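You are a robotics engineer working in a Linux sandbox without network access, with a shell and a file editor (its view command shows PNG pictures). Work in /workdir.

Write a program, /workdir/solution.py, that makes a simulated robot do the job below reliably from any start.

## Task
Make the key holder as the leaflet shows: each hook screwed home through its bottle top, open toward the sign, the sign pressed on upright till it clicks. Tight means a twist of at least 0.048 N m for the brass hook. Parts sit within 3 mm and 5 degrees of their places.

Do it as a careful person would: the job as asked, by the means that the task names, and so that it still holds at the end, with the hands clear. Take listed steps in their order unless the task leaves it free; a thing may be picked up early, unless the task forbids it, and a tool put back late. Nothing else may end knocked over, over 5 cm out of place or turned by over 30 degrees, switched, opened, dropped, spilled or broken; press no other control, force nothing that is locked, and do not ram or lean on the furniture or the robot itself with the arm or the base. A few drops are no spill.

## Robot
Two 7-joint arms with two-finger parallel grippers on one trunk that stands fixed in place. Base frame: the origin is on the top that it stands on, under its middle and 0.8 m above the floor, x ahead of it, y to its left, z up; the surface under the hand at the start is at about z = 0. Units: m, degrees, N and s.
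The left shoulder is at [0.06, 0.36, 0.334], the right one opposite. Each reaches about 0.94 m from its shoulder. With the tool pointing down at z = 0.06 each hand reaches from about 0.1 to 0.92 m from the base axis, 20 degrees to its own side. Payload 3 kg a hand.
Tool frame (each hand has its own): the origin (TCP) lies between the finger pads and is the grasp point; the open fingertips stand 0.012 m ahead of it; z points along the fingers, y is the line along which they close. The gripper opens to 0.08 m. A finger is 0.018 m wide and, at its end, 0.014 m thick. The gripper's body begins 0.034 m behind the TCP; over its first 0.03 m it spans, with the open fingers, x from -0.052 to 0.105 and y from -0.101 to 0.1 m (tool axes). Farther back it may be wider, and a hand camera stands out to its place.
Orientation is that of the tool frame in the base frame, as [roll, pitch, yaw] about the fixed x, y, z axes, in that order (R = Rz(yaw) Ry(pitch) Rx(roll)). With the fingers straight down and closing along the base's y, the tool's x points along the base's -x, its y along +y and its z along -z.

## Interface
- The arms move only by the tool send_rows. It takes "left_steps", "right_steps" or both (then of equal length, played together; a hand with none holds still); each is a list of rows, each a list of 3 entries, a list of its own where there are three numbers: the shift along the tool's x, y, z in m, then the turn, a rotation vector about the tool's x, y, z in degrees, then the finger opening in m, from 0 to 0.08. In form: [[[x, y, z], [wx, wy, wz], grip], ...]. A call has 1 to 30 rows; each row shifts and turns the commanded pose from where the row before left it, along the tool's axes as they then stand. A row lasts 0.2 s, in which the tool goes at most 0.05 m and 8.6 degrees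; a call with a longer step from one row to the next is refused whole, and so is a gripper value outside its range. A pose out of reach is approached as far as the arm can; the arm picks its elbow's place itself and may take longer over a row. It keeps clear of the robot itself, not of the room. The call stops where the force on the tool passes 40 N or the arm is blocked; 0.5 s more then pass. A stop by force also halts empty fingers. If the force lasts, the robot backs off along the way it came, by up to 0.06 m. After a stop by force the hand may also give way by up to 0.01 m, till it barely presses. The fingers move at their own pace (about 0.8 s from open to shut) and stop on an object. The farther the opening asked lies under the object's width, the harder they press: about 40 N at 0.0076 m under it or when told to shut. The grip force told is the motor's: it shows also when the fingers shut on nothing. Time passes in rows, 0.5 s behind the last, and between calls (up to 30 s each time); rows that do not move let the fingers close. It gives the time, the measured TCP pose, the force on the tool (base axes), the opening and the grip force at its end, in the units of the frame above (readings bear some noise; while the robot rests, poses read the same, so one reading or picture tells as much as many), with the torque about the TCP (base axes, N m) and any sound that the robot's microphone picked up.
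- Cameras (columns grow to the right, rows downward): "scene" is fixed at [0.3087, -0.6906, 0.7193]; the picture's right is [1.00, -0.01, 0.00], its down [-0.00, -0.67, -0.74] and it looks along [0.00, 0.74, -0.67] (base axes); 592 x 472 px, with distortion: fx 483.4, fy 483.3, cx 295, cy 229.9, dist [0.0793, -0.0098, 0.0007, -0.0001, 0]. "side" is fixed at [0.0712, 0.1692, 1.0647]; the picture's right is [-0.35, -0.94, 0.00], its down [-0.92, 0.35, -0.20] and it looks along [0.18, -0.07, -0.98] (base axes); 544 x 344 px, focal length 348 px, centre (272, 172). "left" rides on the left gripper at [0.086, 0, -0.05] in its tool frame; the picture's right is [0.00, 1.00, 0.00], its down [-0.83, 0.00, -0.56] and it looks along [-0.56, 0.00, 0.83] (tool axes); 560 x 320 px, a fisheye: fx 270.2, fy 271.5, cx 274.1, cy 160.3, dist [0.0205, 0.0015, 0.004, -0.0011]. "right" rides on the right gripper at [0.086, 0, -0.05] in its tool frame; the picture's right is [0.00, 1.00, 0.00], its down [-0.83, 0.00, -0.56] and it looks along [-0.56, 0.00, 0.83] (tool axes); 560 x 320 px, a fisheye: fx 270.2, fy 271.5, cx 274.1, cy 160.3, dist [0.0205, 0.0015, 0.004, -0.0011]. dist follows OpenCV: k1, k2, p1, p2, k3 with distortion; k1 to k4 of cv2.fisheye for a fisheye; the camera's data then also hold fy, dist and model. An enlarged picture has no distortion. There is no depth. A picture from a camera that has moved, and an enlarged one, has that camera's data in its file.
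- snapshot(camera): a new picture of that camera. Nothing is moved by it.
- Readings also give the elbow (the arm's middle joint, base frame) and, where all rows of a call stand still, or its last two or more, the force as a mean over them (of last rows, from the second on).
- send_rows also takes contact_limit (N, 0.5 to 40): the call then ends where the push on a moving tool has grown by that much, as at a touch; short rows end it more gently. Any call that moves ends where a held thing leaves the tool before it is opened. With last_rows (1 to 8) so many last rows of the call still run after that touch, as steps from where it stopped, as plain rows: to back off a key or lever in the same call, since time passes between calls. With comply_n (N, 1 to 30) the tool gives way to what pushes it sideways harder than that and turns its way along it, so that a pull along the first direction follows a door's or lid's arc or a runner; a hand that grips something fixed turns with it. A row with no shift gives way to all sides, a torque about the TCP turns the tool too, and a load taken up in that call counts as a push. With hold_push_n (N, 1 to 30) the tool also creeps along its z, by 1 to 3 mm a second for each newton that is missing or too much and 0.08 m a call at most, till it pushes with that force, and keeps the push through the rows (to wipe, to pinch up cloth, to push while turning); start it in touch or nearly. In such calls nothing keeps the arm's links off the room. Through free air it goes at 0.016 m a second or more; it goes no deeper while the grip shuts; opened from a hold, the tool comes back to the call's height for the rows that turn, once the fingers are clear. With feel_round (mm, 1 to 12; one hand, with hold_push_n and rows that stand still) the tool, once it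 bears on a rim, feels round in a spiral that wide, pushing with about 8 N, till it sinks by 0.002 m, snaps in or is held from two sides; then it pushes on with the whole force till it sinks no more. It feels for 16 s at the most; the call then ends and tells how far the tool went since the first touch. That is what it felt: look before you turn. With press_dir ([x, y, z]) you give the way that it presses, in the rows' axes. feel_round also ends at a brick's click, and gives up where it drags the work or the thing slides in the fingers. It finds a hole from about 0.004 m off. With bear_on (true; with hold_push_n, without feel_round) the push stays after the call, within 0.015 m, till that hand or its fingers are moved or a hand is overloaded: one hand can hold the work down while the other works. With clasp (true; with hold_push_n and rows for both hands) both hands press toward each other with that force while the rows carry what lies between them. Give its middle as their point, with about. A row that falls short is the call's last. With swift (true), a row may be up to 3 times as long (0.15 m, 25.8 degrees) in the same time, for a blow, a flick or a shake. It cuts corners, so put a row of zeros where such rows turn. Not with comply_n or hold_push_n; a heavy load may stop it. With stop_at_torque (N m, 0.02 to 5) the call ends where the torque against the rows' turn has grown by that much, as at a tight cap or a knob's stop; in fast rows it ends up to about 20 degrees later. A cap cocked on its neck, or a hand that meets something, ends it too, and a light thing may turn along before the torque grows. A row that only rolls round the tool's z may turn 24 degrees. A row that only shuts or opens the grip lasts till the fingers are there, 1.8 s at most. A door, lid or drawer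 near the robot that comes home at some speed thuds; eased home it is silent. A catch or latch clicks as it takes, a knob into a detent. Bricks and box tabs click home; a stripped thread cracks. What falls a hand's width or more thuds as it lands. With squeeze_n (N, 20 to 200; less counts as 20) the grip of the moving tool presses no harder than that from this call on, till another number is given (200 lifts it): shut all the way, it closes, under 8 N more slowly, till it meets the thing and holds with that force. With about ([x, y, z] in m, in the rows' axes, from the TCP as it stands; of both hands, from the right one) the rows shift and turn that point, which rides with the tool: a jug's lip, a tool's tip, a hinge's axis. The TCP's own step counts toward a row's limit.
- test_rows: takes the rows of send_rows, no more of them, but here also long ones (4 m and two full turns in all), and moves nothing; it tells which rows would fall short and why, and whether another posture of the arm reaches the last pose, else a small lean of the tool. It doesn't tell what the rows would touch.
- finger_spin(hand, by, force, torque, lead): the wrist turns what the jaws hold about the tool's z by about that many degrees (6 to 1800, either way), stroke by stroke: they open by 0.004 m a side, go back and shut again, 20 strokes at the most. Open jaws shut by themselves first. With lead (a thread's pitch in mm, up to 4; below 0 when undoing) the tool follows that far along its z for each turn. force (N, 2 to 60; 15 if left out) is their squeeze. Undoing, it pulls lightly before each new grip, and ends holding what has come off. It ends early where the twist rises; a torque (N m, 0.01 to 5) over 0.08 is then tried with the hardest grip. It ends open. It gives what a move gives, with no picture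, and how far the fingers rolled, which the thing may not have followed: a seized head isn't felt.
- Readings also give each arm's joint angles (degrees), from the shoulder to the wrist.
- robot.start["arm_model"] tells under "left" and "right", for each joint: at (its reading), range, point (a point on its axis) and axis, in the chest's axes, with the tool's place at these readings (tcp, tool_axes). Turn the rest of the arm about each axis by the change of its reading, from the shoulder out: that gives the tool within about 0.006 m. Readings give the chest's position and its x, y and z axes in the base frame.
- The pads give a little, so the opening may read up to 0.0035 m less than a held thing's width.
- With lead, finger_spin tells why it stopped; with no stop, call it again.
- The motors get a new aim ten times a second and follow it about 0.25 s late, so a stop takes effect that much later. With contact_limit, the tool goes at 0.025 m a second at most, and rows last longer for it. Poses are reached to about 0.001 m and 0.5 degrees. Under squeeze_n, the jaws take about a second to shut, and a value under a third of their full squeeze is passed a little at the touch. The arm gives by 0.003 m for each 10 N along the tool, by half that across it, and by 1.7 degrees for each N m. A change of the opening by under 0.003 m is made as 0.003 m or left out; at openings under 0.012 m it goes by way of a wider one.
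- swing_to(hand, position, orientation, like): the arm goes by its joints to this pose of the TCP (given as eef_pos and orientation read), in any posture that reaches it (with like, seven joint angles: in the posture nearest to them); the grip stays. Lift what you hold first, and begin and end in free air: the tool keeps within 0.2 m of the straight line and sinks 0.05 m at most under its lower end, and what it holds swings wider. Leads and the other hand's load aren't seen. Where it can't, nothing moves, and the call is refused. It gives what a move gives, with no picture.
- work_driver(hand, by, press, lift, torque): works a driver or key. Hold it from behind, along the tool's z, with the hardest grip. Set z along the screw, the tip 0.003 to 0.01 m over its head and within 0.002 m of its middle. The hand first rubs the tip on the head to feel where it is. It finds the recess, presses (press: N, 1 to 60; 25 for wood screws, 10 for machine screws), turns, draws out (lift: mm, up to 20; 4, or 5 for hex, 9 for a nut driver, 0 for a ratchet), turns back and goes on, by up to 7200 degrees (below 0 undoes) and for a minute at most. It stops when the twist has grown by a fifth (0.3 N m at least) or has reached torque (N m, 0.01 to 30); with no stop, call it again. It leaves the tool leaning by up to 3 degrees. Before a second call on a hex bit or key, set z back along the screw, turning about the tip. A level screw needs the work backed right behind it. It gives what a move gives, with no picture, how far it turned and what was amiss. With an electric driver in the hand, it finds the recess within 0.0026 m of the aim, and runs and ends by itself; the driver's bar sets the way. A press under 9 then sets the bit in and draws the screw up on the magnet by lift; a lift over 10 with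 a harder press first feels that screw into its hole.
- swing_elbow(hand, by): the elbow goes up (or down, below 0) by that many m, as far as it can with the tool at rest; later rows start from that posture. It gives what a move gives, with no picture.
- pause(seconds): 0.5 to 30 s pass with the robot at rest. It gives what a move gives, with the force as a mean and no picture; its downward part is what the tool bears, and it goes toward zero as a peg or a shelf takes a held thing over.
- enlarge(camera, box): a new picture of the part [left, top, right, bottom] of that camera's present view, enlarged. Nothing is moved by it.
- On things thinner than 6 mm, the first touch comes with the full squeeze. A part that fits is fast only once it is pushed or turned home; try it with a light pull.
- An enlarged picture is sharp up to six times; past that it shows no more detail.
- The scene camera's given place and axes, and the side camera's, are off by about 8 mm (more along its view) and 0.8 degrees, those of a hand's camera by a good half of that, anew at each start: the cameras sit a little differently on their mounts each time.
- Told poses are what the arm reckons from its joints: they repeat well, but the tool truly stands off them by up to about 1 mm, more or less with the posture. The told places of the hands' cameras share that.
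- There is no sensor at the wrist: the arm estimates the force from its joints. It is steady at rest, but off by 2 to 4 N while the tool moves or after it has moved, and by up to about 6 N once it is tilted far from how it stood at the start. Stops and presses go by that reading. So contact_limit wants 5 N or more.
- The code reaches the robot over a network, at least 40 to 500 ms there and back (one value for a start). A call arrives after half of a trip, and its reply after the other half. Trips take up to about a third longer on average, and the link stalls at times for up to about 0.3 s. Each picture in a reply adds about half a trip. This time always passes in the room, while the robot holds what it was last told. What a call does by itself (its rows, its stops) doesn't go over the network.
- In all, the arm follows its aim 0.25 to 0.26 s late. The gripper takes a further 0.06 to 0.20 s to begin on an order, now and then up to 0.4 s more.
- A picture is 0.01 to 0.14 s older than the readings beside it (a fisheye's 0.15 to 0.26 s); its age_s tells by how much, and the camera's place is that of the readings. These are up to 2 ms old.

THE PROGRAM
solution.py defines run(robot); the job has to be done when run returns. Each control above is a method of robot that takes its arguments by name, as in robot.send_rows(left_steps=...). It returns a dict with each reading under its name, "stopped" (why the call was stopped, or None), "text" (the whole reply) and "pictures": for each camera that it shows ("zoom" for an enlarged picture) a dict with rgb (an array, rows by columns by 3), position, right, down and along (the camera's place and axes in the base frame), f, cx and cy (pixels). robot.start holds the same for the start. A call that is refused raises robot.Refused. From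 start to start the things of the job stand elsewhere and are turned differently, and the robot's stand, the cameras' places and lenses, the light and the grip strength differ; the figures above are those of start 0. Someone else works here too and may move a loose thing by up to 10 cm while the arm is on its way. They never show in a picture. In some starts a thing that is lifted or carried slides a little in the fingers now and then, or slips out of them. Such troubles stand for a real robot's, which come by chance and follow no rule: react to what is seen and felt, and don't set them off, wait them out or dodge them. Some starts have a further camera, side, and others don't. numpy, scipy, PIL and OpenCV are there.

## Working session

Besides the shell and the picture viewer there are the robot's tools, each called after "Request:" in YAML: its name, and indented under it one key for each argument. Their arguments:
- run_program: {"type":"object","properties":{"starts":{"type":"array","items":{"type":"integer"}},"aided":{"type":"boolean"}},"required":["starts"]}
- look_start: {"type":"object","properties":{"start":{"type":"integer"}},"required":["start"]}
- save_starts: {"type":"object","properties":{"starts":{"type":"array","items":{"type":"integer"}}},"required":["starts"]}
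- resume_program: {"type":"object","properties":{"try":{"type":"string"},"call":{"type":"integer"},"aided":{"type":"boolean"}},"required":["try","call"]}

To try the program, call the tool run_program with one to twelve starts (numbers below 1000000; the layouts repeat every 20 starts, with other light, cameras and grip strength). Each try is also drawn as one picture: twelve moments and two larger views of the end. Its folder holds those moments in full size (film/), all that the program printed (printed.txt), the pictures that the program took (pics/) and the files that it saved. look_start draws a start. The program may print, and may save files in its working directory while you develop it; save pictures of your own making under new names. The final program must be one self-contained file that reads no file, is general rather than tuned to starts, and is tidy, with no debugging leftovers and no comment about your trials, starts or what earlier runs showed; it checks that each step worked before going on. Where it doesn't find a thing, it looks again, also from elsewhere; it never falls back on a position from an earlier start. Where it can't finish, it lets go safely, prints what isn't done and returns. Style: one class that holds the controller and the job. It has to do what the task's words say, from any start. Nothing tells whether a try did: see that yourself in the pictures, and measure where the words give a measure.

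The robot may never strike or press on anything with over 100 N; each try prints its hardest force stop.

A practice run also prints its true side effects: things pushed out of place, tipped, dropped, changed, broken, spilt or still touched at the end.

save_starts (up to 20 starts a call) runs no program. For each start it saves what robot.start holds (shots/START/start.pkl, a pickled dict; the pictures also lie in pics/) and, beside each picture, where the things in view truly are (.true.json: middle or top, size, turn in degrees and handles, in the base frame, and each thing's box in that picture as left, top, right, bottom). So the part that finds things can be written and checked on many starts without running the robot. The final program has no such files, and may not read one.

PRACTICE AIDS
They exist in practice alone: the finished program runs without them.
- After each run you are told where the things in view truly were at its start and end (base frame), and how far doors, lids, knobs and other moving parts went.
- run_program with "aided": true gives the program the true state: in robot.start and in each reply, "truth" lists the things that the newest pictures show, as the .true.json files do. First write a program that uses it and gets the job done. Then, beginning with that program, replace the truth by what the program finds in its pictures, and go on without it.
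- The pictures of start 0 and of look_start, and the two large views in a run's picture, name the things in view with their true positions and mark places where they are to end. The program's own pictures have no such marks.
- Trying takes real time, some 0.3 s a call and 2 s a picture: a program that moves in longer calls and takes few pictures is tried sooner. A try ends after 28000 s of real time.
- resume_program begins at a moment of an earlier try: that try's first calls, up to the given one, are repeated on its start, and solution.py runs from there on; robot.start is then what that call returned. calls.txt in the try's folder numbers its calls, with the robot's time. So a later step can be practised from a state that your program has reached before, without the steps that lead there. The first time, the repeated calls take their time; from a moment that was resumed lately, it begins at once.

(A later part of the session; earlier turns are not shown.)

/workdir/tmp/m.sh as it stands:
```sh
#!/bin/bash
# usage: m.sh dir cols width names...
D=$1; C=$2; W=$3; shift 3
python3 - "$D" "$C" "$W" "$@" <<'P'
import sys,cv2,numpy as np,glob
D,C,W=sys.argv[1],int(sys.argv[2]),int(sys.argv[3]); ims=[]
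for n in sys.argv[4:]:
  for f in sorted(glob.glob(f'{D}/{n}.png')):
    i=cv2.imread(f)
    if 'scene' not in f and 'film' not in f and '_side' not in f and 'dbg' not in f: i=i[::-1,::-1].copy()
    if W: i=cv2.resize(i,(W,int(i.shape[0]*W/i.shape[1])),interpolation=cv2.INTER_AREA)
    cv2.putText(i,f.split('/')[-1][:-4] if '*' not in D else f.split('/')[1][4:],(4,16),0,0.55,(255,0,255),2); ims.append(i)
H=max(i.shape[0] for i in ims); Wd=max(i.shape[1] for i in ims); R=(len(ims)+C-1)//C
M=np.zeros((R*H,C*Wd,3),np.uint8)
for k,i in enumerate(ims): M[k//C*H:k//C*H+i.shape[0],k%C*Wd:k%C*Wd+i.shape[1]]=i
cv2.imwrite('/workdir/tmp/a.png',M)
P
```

View /workdir/runs/047_start137/film.png

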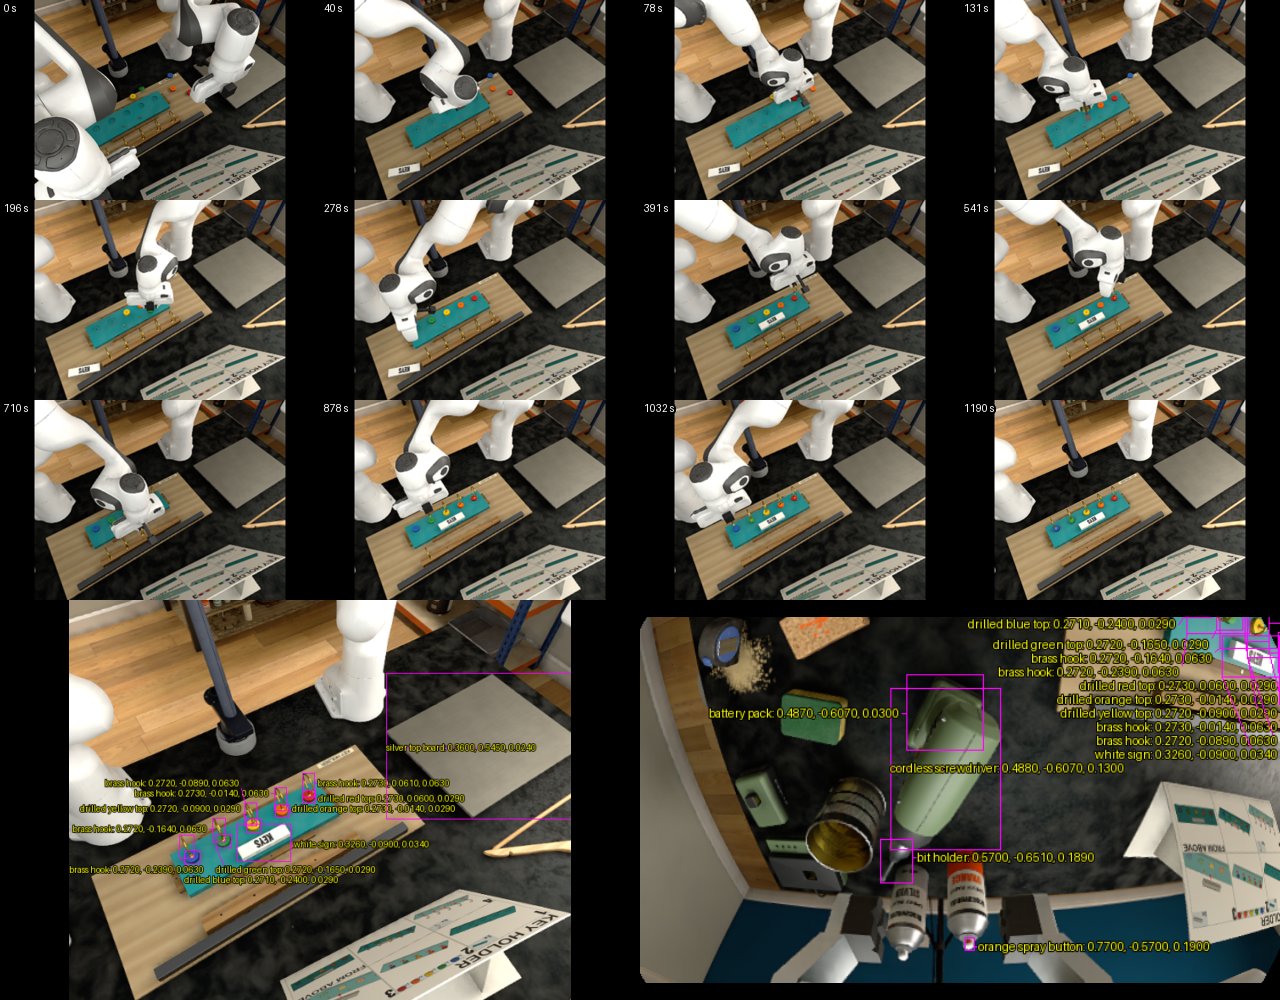

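```bash
cd /workdir && cmp solution.py tmp/solution_047_clean.py && cat > solution.py <<'EOF'
def run(robot):
    s = robot.start
    print({k: s[k] for k in s if k in ('stopped', 'heard', 'clock', 'right_eef_pos', 'right_wrist_force', 'left_eef_pos', 'left_wrist_force')})
EOF
```

```text
(no output)
```

Request:
resume_program:
  try: "047_start137"
  call: 215

```text
start 137: the program ran to its end; ended at 370 s after 0 calls; force stops 1, the hardest at 43 N; side effects: none; picture: runs/048_start137/film.png
truly, at the start (base frame, m): drilled red top middle [0.331, 0.234, 0.015], turned -12.0 degrees; drilled orange top middle [0.266, 0.174, 0.015], turned 178.0 degrees; drilled yellow top middle [0.201, -0.02, 0.015], turned -109.0 degrees; drilled green top middle [0.18, 0.041, 0.013], turned -106.0 degrees; drilled blue top middle [0.188, 0.21, 0.015], turned 165.0 degrees; brass hook middle [0.425, 0.06, 0.061], turned -90.0 degrees; brass hook middle [0.425, -0.015, 0.061], turned -90.0 degrees; brass hook middle [0.425, -0.09, 0.061], turned -90.0 degrees; brass hook middle [0.425, -0.165, 0.061], turned -90.0 degrees; brass hook middle [0.425, -0.24, 0.061], turned -90.0 degrees; white sign middle [0.41, -0.348, 0.016], turned -112.0 degrees; key holder leaflet middle [0.71, -0.001, 0.133], turned -96.0 degrees; orange spray button middle [0.77, -0.57, 0.19], slid to -0.0 (shut 0.0, open 0.003); cordless screwdriver middle [0.488, -0.607, 0.13], turned -28.0 degrees; direction switch middle [0.483, -0.609, 0.16], slid to 0.0 (shut 0.0, open 0.008); bit holder middle [0.57, -0.651, 0.189], turned to 0.0 degrees (shut 0.0, open 360.0)
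truly, at the end (base frame, m): drilled red top middle [0.274, 0.06, 0.029], turned -12.0 degrees; drilled orange top middle [0.273, -0.015, 0.029], turned 163.0 degrees; drilled yellow top middle [0.272, -0.089, 0.029], turned -123.0 degrees; drilled green top middle [0.273, -0.165, 0.029], turned -120.0 degrees; drilled blue top middle [0.273, -0.24, 0.029], turned 120.0 degrees; brass hook middle [0.425, 0.06, 0.061], turned -90.0 degrees; brass hook middle [0.425, -0.015, 0.061], turned -90.0 degrees; brass hook middle [0.425, -0.09, 0.061], turned -90.0 degrees; brass hook middle [0.425, -0.165, 0.061], turned -90.0 degrees; brass hook middle [0.425, -0.24, 0.061], turned -90.0 degrees; white sign middle [0.327, -0.09, 0.034], turned -90.0 degrees; teal plaque middle [0.295, -0.09, 0.022], turned -90.0 degrees; key holder board middle [0.33, -0.09, 0.017], turned -90.0 degrees; silver top board middle [0.36, 0.545, 0.024], turned -89.0 degrees; key holder leaflet middle [0.71, -0.001, 0.133], turned -96.0 degrees; wooden hanger middle [0.668, 0.549, 0.006], turned -88.0 degrees
truly, parts that move: orange spray button slides from 0 (shut) to 3 (open) mm: -0 at the start, -0 to -0 on the way, -0 at the end; direction switch slides from 0 (shut) to 8 (open) mm: 0 at the start, 0 to 0 on the way, 0 at the end; bit holder turns from 0 (shut) to 360 (open) degrees: 0 at the start, 0 to 0 on the way, 0 at the end; screwdriver trigger slides from 0 (shut) to 8 (open) mm: -0 at the start, -0 to -0 on the way, -0 at the end
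{'stopped': None, 'clock': 369.8, 'left_eef_pos': [0.4302, 0.5997, 0.3813], 'left_wrist_force': [-0.5, -0.2, -0.2], 'right_eef_pos': [0.3265, -0.0901, 0.1067], 'right_wrist_force': [0.7, -0.5, 0.5]}
```

Request:
resume_program:
  try: "047_start137"
  call: 214

```text
start 137: the program ran to its end; ended at 368 s after 0 calls; force stops 1, the hardest at 43 N; side effects: keys sign is still touched; picture: runs/049_start137/film.png
truly, at the start (base frame, m): drilled red top middle [0.331, 0.234, 0.015], turned -12.0 degrees; drilled orange top middle [0.266, 0.174, 0.015], turned 178.0 degrees; drilled yellow top middle [0.201, -0.02, 0.015], turned -109.0 degrees; drilled green top middle [0.18, 0.041, 0.013], turned -106.0 degrees; drilled blue top middle [0.188, 0.21, 0.015], turned 165.0 degrees; brass hook middle [0.425, 0.06, 0.061], turned -90.0 degrees; brass hook middle [0.425, -0.015, 0.061], turned -90.0 degrees; brass hook middle [0.425, -0.09, 0.061], turned -90.0 degrees; brass hook middle [0.425, -0.165, 0.061], turned -90.0 degrees; brass hook middle [0.425, -0.24, 0.061], turned -90.0 degrees; white sign middle [0.41, -0.348, 0.016], turned -112.0 degrees; key holder leaflet middle [0.71, -0.001, 0.133], turned -96.0 degrees; orange spray button middle [0.77, -0.57, 0.19], slid to -0.0 (shut 0.0, open 0.003); cordless screwdriver middle [0.488, -0.607, 0.13], turned -28.0 degrees; direction switch middle [0.483, -0.609, 0.16], slid to 0.0 (shut 0.0, open 0.008); bit holder middle [0.57, -0.651, 0.189], turned to 0.0 degrees (shut 0.0, open 360.0)
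truly, at the end (base frame, m): drilled red top middle [0.274, 0.06, 0.029], turned -12.0 degrees; drilled orange top middle [0.273, -0.015, 0.029], turned 163.0 degrees; drilled yellow top middle [0.272, -0.089, 0.029], turned -123.0 degrees; drilled green top middle [0.273, -0.165, 0.029], turned -120.0 degrees; drilled blue top middle [0.273, -0.24, 0.029], turned 120.0 degrees; brass hook middle [0.425, 0.06, 0.061], turned -90.0 degrees; brass hook middle [0.425, -0.015, 0.061], turned -90.0 degrees; brass hook middle [0.425, -0.09, 0.061], turned -90.0 degrees; brass hook middle [0.425, -0.165, 0.061], turned -90.0 degrees; brass hook middle [0.425, -0.24, 0.061], turned -90.0 degrees; white sign middle [0.327, -0.09, 0.034], turned -90.0 degrees; teal plaque middle [0.295, -0.09, 0.022], turned -90.0 degrees; key holder board middle [0.33, -0.09, 0.017], turned -90.0 degrees; silver top board middle [0.36, 0.545, 0.024], turned -89.0 degrees; key holder leaflet middle [0.71, -0.001, 0.133], turned -96.0 degrees; wooden hanger middle [0.668, 0.549, 0.006], turned -88.0 degrees
truly, parts that move: orange spray button slides from 0 (shut) to 3 (open) mm: -0 at the start, -0 to -0 on the way, -0 at the end; direction switch slides from 0 (shut) to 8 (open) mm: 0 at the start, 0 to 0 on the way, 0 at the end; bit holder turns from 0 (shut) to 360 (open) degrees: 0 at the start, 0 to 0 on the way, 0 at the end; screwdriver trigger slides from 0 (shut) to 8 (open) mm: -0 at the start, -0 to -0 on the way, -0 at the end
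{'stopped': 'stopped in row 8 (right hand): the force on the tool passed its limit at 43 N (the readings are from after the stop); the commanded pose is now the measured one', 'clock': 368.3, 'left_eef_pos': [0.4301, 0.5998, 0.3813], 'left_wrist_force': [-1.3, 0.1, -0.5], 'right_eef_pos': [0.3269, -0.0901, 0.0535], 'right_wrist_force': [1.3, -1.3, 1.8], 'heard': 'snap'}
```

```bash
cd /workdir && cp tmp/solution_047_clean.py solution.py && cmp solution.py runs/047_start137/solution.py && echo same; ls runs/047_start128/pics/*.png | xargs -n1 basename | tr '\n' ' '; echo; awk '$1>=50 && $1<=135' runs/047_start128/calls.txt | sed 's/ s send_rows//; s/ s test_rows/ T/; s/ s snapshot/ P/; s/ s enlarge/ Z/' | tr '\n' ';'; echo; ls runs/047_start130/pics/*.png | xargs -n1 basename | head -34 | tr '\n' ' '
```

```text
same
000_left.png 000_right.png 000_scene.png 000_side.png 008_left.png 010_left.png 013_left.png 015_left.png 018_left.png 022_right.png 025_right.png 027_right.png 030_right.png 032_right.png 036_right.png 037_zoom.png 049_zoom.png 058_right.png 059_zoom.png 064_right.png 068_right.png 072_right.png 076_right.png 080_right.png 084_right.png 088_right.png 093_left.png 096_left.png 100_left.png 103_left.png 107_left.png 111_left.png 115_left.png 118_left.png 122_left.png 125_left.png 130_right.png 134_right.png 135_zoom.png 145_zoom.png 153_right.png 154_zoom.png 157_right.png 158_zoom.png 166_right.png 167_zoom.png 182_zoom.png 189_right.png 190_zoom.png 194_right.png 195_zoom.png 205_zoom.png 212_right.png 213_zoom.png 218_left.png 219_zoom.png 230_zoom.png 238_left.png 239_zoom.png 245_right.png 263_left.png 274_left.png 275_zoom.png 282_left.png 300_zoom.png 308_zoom.png 360_zoom.png 363_zoom.png 371_zoom.png 422_zoom.png 425_zoom.png 432_zoom.png 480_zoom.png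 483_zoom.png 490_zoom.png 540_zoom.png 543_zoom.png 550_zoom.png 597_zoom.png 
50 108.4 T;51 112.5;52 112.9 P;53 116.3 T;54 120.4;55 120.9 P;56 122.8 T;57 128.3;58 128.7 P;59 131.9 T;60 137.5;61 137.9 P;62 139.7 T;63 146.6;64 147.2 P;65 150.7 T;66 157.8;67 158.2 P;68 165.3;69 165.8 T;70 170.4;71 170.8 P;72 174.1 T;73 176.5;74 176.9 P;75 178.8 T;76 183.0;77 183.5 P;78 187.0 T;79 191.3;80 191.8 P;81 193.7 T;82 200.0;83 200.5 P;84 203.9 T;85 210.3;86 210.8 P;87 212.6 T;88 215.6;89 216.1 P;90 219.4 T;91 222.5;92 223.0 P;93 224.8 T;94 228.7;95 229.3 P;96 232.1 T;97 236.2;98 236.7 P;99 243.0;100 243.7 T;101 249.3;102 249.8 P;103 252.8 T;104 258.9;105 259.4 P;106 260.4 Z;107 263.1 T;108 264.8;109 266.6;110 268.9;111 271.1;112 272.5;113 273.2 T;114 276.0;115 276.5 Z;116 278.6;117 280.0;118 282.7;119 283.9;120 285.7;121 287.6;122 288.1 P;123 289.2 Z;124 290.7 T;125 293.5;126 293.9 P;127 294.9 Z;128 297.0 T;129 297.7 T;130 298.1 T;131 298.7 T;132 299.2 T;133 303.1;134 303.6 P;135 304.6 Z;
000_left.png 000_right.png 000_scene.png 000_side.png 008_left.png 010_left.png 013_left.png 015_left.png 018_left.png 022_right.png 025_right.png 027_right.png 030_right.png 032_right.png 036_right.png 037_zoom.png 051_right.png 055_right.png 056_zoom.png 061_left.png 062_zoom.png 074_zoom.png 083_left.png 084_zoom.png 087_left.png 088_zoom.png 108_right.png 109_zoom.png 121_zoom.png 128_right.png 129_zoom.png 132_right.png 133_zoom.png 144_zoom.png xargs: basename: terminated by signal 13
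```

```bash
cd /workdir && tmp/m.sh runs/047_start128/pics 3 560 027_right 064_right 068_right 072_right 076_right 080_right 093_left 096_left 125_left 130_right 134_right 135_zoom; sed -n '/def notice/,/def fit_sign/p' src/d_find.py | head -150
```

```text
    def notice(self, picture, names):
        """Notes where a wide picture shows some parts. Returns the names of those that it shows."""
        step, height, shown = 2 * MM, 0.018, []
        view, cells = self.plan_view(picture, self.plaque @ self.pose((WATCHED_X, 0, height)), WATCHED, step)
        eye = picture['eye'][:3, 3]
        view[(np.linalg.norm(cells - eye, axis=2) > 2.4 * eye[2]) | ~self.in_view(picture, cells)] = 0
        for name in names:
            score, point, heading = (self.spot_top(view, cells, name, step) if name in TOPS
                                     else self.spot_sign(view, cells, step))
            if score < 0.42:
                continue
            face = self.resting(name, point)[2, 3] + (0.008 if name in TOPS else SIGN[5])
            pose = self.resting(name, eye + (point - eye) * (eye[2] - face) / (eye[2] - point[2]), heading)
            known = self.parts.get(name)
            doubt = 0.01 + 0.006 * np.linalg.norm((point - eye)[:2]) / eye[2]
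            if known is None or (np.linalg.norm((pose - known)[:2, 3]) > doubt and self.in_view(picture, known[:3, 3])):
                self.parts[name] = pose
            if np.linalg.norm((pose - self.parts[name])[:2, 3]) <= doubt:
                shown.append(name)
        return shown

    def overviews(self):
        """Wide pictures from several places, one by one; after a vain look they begin at another one."""
        side = SIDE[self.hand or 'left']
        places = np.array([(0.03, 0.1), (0.03, 0.3), (0.12, 0.0), (0.03, -0.1), (0.03, -0.3), (-0.03, 0.0)])
        for x, y in np.roll(places, -len(self.vain_views), 0):
            hand = 'left' if (y or 1) * side > 0 else 'right'
            yield self.overview(hand, self.carry(self.plaque, (x, y * side, 0))[:2])

    def search(self, name):
        self.parts.pop(name, None)
        if not any(name in self.notice(picture, self.loose()) for picture in self.overviews()):
            raise RuntimeError(f'the {self.title(name)} is nowhere in sight')

    def near_seat(self, colour, pose):
        return np.linalg.norm((pose - self.seat(colour))[:2, 3]) < 0.012

    def measure(self, name):
        """Looks closely at a part from where the hand is. Tells whether its pose is now known well."""
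        before = self.parts[name]
        wide = self.photo()
        self.notice(wide, [other for other in self.loose() if other in TOPS])
        guess = self.parts[name]
        if np.linalg.norm((guess - before)[:2, 3]) > 0.025:
            return False
        if name in TOPS:
            picture = self.photo(self.carry(guess, self.ring(0.03, TOP_HEIGHT / 2, 8)))
            pose = self.fit_top(picture, name, guess, 0.012, 42, (20, 20, 5, 30, 30, 0.01), self.near_seat(name, guess))
        else:
            level = self.pose(guess[:3, 3] * (1, 1, 0), self.heading_of(guess) * UP)
            guesses = [guess] + [level @ self.pose(height * UP, (*tilt, 0)) for height, *tilt in SIGN_LIES]
            pose = self.fit_sign(wide, guesses, (5, 5, 3, 15, 5, 5))
        if pose is not None:
            self.parts[name] = pose
        return pose is not None
```

View /workdir/tmp/a.png

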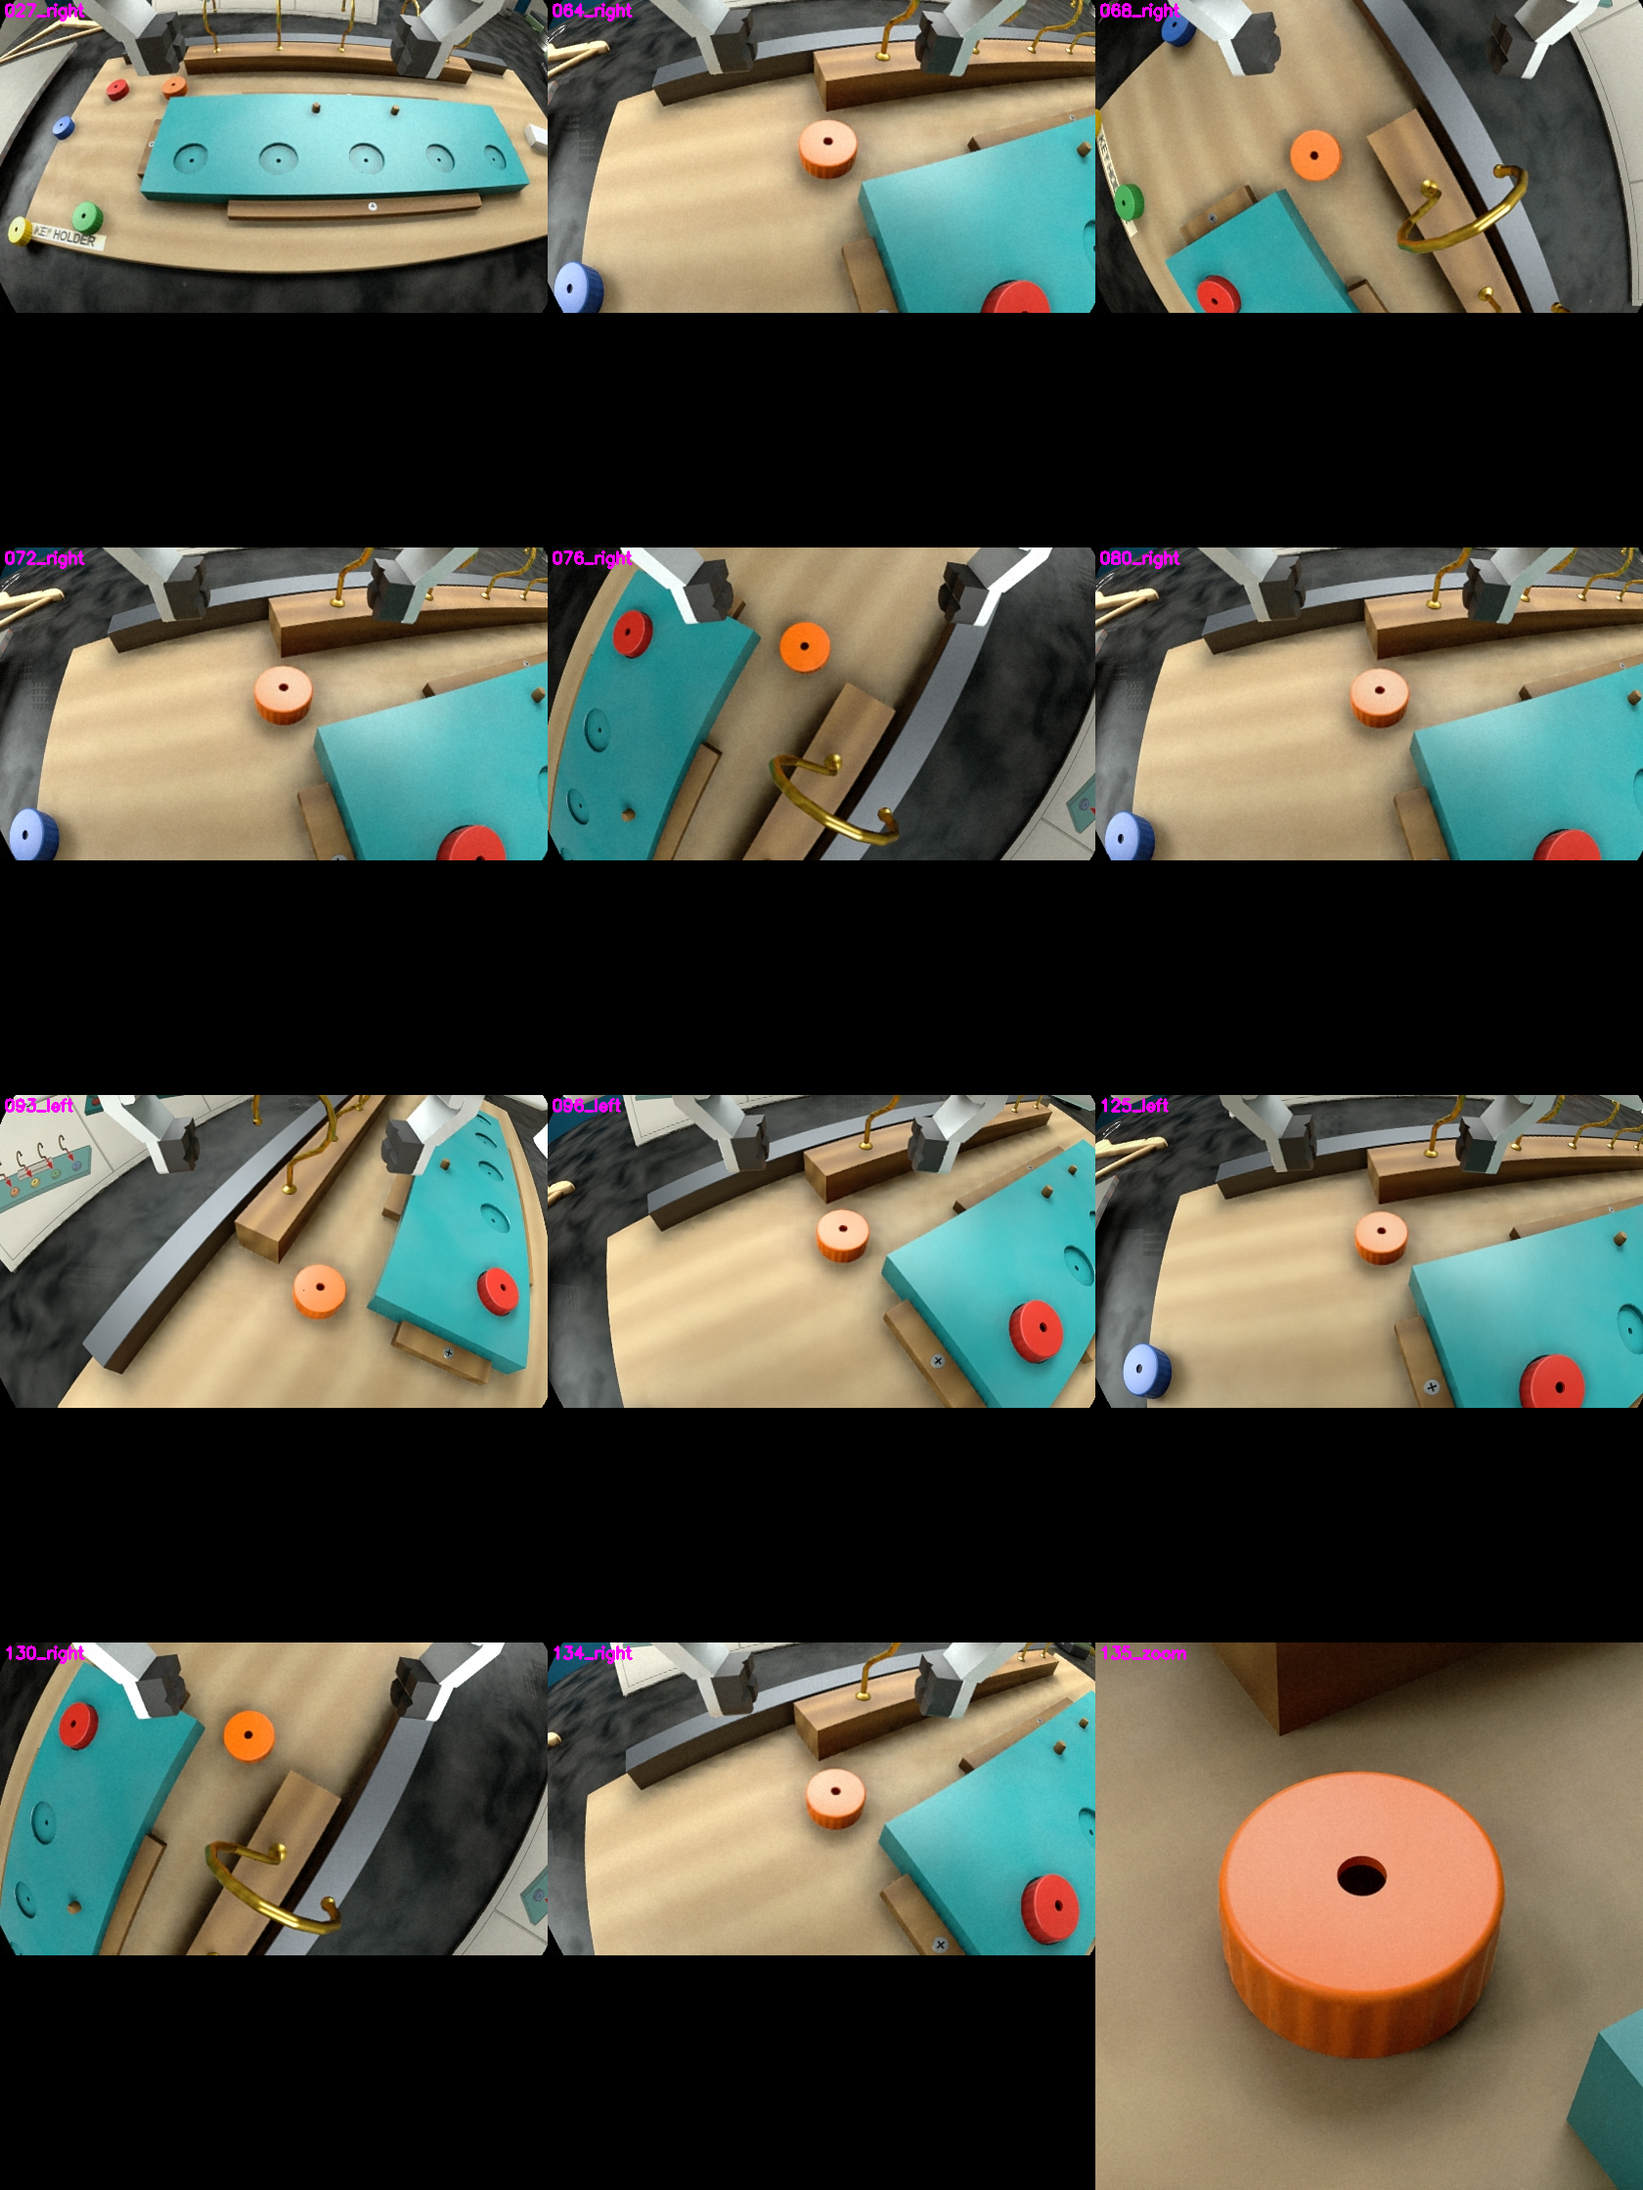

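```bash
cd /workdir && sed -n 1,125p src/d_find.py; sed -n '/def photo/,/def plan_view/p' src/c_camera.py | head -80; cat runs/047_start128/pics/064_right.json
```

```text
    # ---- Finding the work ----

    def seat(self, colour):
        return self.plaque @ self.pose((SEAT_X, (2 - list(TOPS).index(colour)) * SEAT_PITCH, SEAT_FLOOR))

    def sign_place(self):
        return self.plaque @ self.pose((SIGN_X, 0, PLAQUE[5]), -90 * UP)

    def place_of(self, name):
        return self.seat(name) if name in TOPS else self.sign_place()

    def loose(self):
        return [name for name in (*TOPS, 'sign') if name not in self.done]

    @staticmethod
    def title(name):
        return name + ' top' if name in TOPS else name

    def spot_plaque(self, picture):
        """The frame of the plaque, if a picture shows all of it."""
        step = 2 * MM
        view, cells = self.plan_view(picture, self.pose((0.4, 0, PLAQUE[5])), (0.7, 1.4), step)
        teal = cv2.morphologyEx((self.likeness(view, TEAL) > 0.5).astype(np.uint8), cv2.MORPH_OPEN, np.ones((5, 5)))
        for blob in cv2.findContours(teal, cv2.RETR_EXTERNAL, cv2.CHAIN_APPROX_SIMPLE)[0]:
            (column, row), sides, angle = cv2.minAreaRect(blob)
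            if np.allclose(np.sort(sides) * step, (2 * PLAQUE[1], 2 * PLAQUE[3]), atol=0.02):
                heading = (angle + 90 * (sides[0] > sides[1]) + 90) % 180 - 90
                return self.pose(cells[0, 0] * (1, 1, 0) + (column * step, row * step, 0), heading * UP)
        return None

    def overview(self, hand, point):
        """A picture straight down from high over a point of the table."""
        self.use(hand)
        self.travel(self.viewpoint(hand, np.r_[point, 0.0], 0.42, 180, 34), 0.08)
        return self.photo()

    def survey(self):
        """Finds the plaque, trues up both hand cameras on it and notes where the parts lie."""
        for hand in SIDE:
            self.hand = hand
            self.move(self.raised(self.aim[hand], max(0.0, PARK_HEIGHT - self.aim[hand][2, 3])))
            self.park()
        for point in ((0.33, 0.12), (0.33, -0.05), (0.33, 0.3), (0.45, 0.0)):
            picture = self.overview('left', point)
            self.plaque = self.spot_plaque(picture)
            if self.plaque is not None:
                break
        else:
            raise RuntimeError('the plaque is nowhere in sight')
        self.parts = {colour + ' hook': self.rack_place(colour) for colour in TOPS}
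        self.calibrate(picture)
        self.calibrate(self.overview('right', self.carry(self.plaque, (0.03, -0.15, 0))[:2]))
        self.parts.update({colour + ' hook': self.rack_place(colour) for colour in TOPS})
        return True

    def calibrate(self, overview):
        """Finds how the hand's camera truly sits from views of the pilot holes, then reads its overview."""
        hand, side, pictures = self.hand, SIDE[self.hand], []
        for along, heading, lean in ((-0.03, 180, 30), (-0.07, 180, 0), (-0.03, 180 - 80 * side, 0),
                                     (-0.01, 180 - 160 * side, 0)):
            target = self.carry(self.plaque, (SEAT_X, along * side, SEAT_FLOOR))
            self.travel(self.viewpoint(hand, target, 0.23, self.heading_of(self.plaque) + heading, lean))
            pictures.append(self.photo())
        holes = np.array([self.between(self.plaque, self.seat(colour))[:3, 3] for colour in TOPS])
        plaque, change = self.plaque, np.zeros(10)

        def trued(change):
            error = self.pose(change[:3] * MM, change[3:6])
            return ([{**picture, 'eye': self.told_camera(picture) @ error} for picture in pictures], error,
                    plaque @ self.pose(change[6:9] * MM, change[9] * UP))

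        def misses(change):
            views, _, frame = trued(change)
            return np.concatenate([self.project(views[view], self.carry(frame, hole)) - pixel
                                   for view, hole, pixel in seen] + [0.2 * change / (5, 5, 5, 1, 1, 1, 9, 9, 0.7, 3)])

        for leeway in (0.013, 0.004):
            views, _, frame = trued(change)
            seen = [(view, hole, self.find_hole(views[view], point, PILOT_RADIUS, leeway, TEAL))
                    for view in range(len(views)) for hole, point in zip(holes, self.carry(frame, holes))
                    if self.in_view(views[view], point)]
            seen = [sighting for sighting in seen if sighting[2] is not None]
            change = least_squares(misses, change, loss='soft_l1', f_scale=0.4).x
        if len(seen) < 9 or np.median(np.abs(misses(change))) > 0.5:
            raise RuntimeError("the plaque's seats don't show")
        _, self.mount_error[hand], self.plaque = trued(change)
        self.notice({**overview, 'eye': self.told_camera(overview) @ self.mount_error[hand]}, self.loose())

    def resting(self, name, point, heading=0.0):
        """The pose in which a part whose middle is over a point most likely lies."""
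        x, y, _ = self.carry(np.linalg.inv(self.plaque), point)
        over = np.array([x - np.clip(x, *BOARD[:2]), y - np.clip(y, *BOARD[2:4]), 0.0])
        beyond = np.linalg.norm(over)
        if 0 < beyond < 0.013 and name in TOPS:
            middle = self.pose((x, y, 0.012), 30 * np.cross(UP, over / beyond))
            return self.plaque @ middle @ self.pose((0, 0, -TOP_HEIGHT / 2))
        on_plaque = abs(x) < PLAQUE[1] and abs(y) < PLAQUE[3]
        height = PLAQUE[5] if on_plaque else BOARD[5] if beyond < 0.005 else 0.0
        return self.plaque @ self.pose((x, y, height), (heading - self.heading_of(self.plaque)) * UP)

    def spot_top(self, view, cells, colour, step):
        """How well a plan view shows a round patch of a top's colour that stands out all round, and at which cell."""
        patch = cv2.filter2D(view.astype(np.float32), -1, self.disc(round(0.012 / step)))
        tinted = cv2.filter2D(self.likeness(view, TOPS[colour]), -1, self.disc(round(0.013 / step)))
        inside, smooth = self.contrast({'rgb': patch}), cv2.GaussianBlur(self.contrast({'rgb': view}), (0, 0), 1)
        steps = [np.linalg.norm(np.roll(smooth, np.round(shift[:2]).astype(int), (0, 1)) - inside, axis=2)
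                 for shift in self.ring(0.025 / step, count=16)]
        score = tinted * self.likeness(patch, TOPS[colour]) * np.tanh(np.sort(steps, 0)[1:5].mean(0) / 25)
        return score.max(), cells.reshape(-1, 3)[score.argmax()], 0.0

    def spot_sign(self, view, cells, step):
        """How well a plan view shows a white bar with a dark word between its ends, at which cell and heading."""
        lab, side = self.contrast({'rgb': view}), max(view.shape) + 40
        brightest = np.percentile(lab[..., 0], 99)
        best = (0.0, None, 0.0)
        for heading in range(0, 180, 6):
            turn = cv2.getRotationMatrix2D((view.shape[1] / 2, view.shape[0] / 2), heading, 1)
            turn[:, 2] += (side - np.array(view.shape[1::-1])) / 2
            turned = cv2.warpAffine(lab, turn, (side, side))

            def patch(x, y, length, width):
                mean = cv2.blur(turned, (round(length / step), round(width / step)))
                return np.roll(mean, (-round(y / step), -round(x / step)), (0, 1))

            ends = np.array([patch(x, 0, 0.03, 0.018) for x in (-0.04, 0.04)])
    def photo(self, points=None):
        """A picture of the working hand's camera: all its view, or the part round some points, enlarged."""
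        hand = self.hand
        if points is None:
            reply = self.robot.snapshot(camera=hand)
            picture = reply['pictures'][hand]
        else:
            eye = self.measured(hand) @ self.mount[hand] @ self.mount_error[hand]
            pixels = self.project({**self.lens[hand], 'eye': eye}, points)
            limit = np.array(self.lens[hand]['rgb'].shape[1::-1]) - 1
            side = np.clip(np.ptp(pixels, axis=0).max(), 70, limit.min())
            corner = np.clip((pixels.min(0) + pixels.max(0) - side) / 2, 0, limit - side)
            reply = self.robot.enlarge(camera=hand, box=[int(edge) for edge in (*corner, *(corner + side))])
            picture = reply['pictures']['zoom']
        self.reading.update(reply)
        return {**picture, 'eye': self.told_camera(picture) @ self.mount_error[hand], 'tool': self.measured(hand)}

    def viewpoint(self, hand, target, distance, heading, lean):
        """The pose of the tool from which its camera looks straight at a target."""
        tool = self.downward((0, 0, 0), heading, lean)
        tool[:3, 3] = target - self.carry(tool @ self.mount[hand], (0, 0, distance))
        return tool

    def plan_view(self, picture, frame, size, step):
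{"position": [0.2933, 0.127, 0.1314], "right": [0.2591, 0.9659, -0.0048], "down": [0.7994, -0.2117, 0.5623], "along": [0.542, -0.1495, -0.8269], "f": 270.2, "cx": 274.1, "cy": 160.3, "fy": 271.5, "dist": [0.0205, 0.0015, 0.004, -0.0011], "model": "fisheye", "age_s": 0.201}
```

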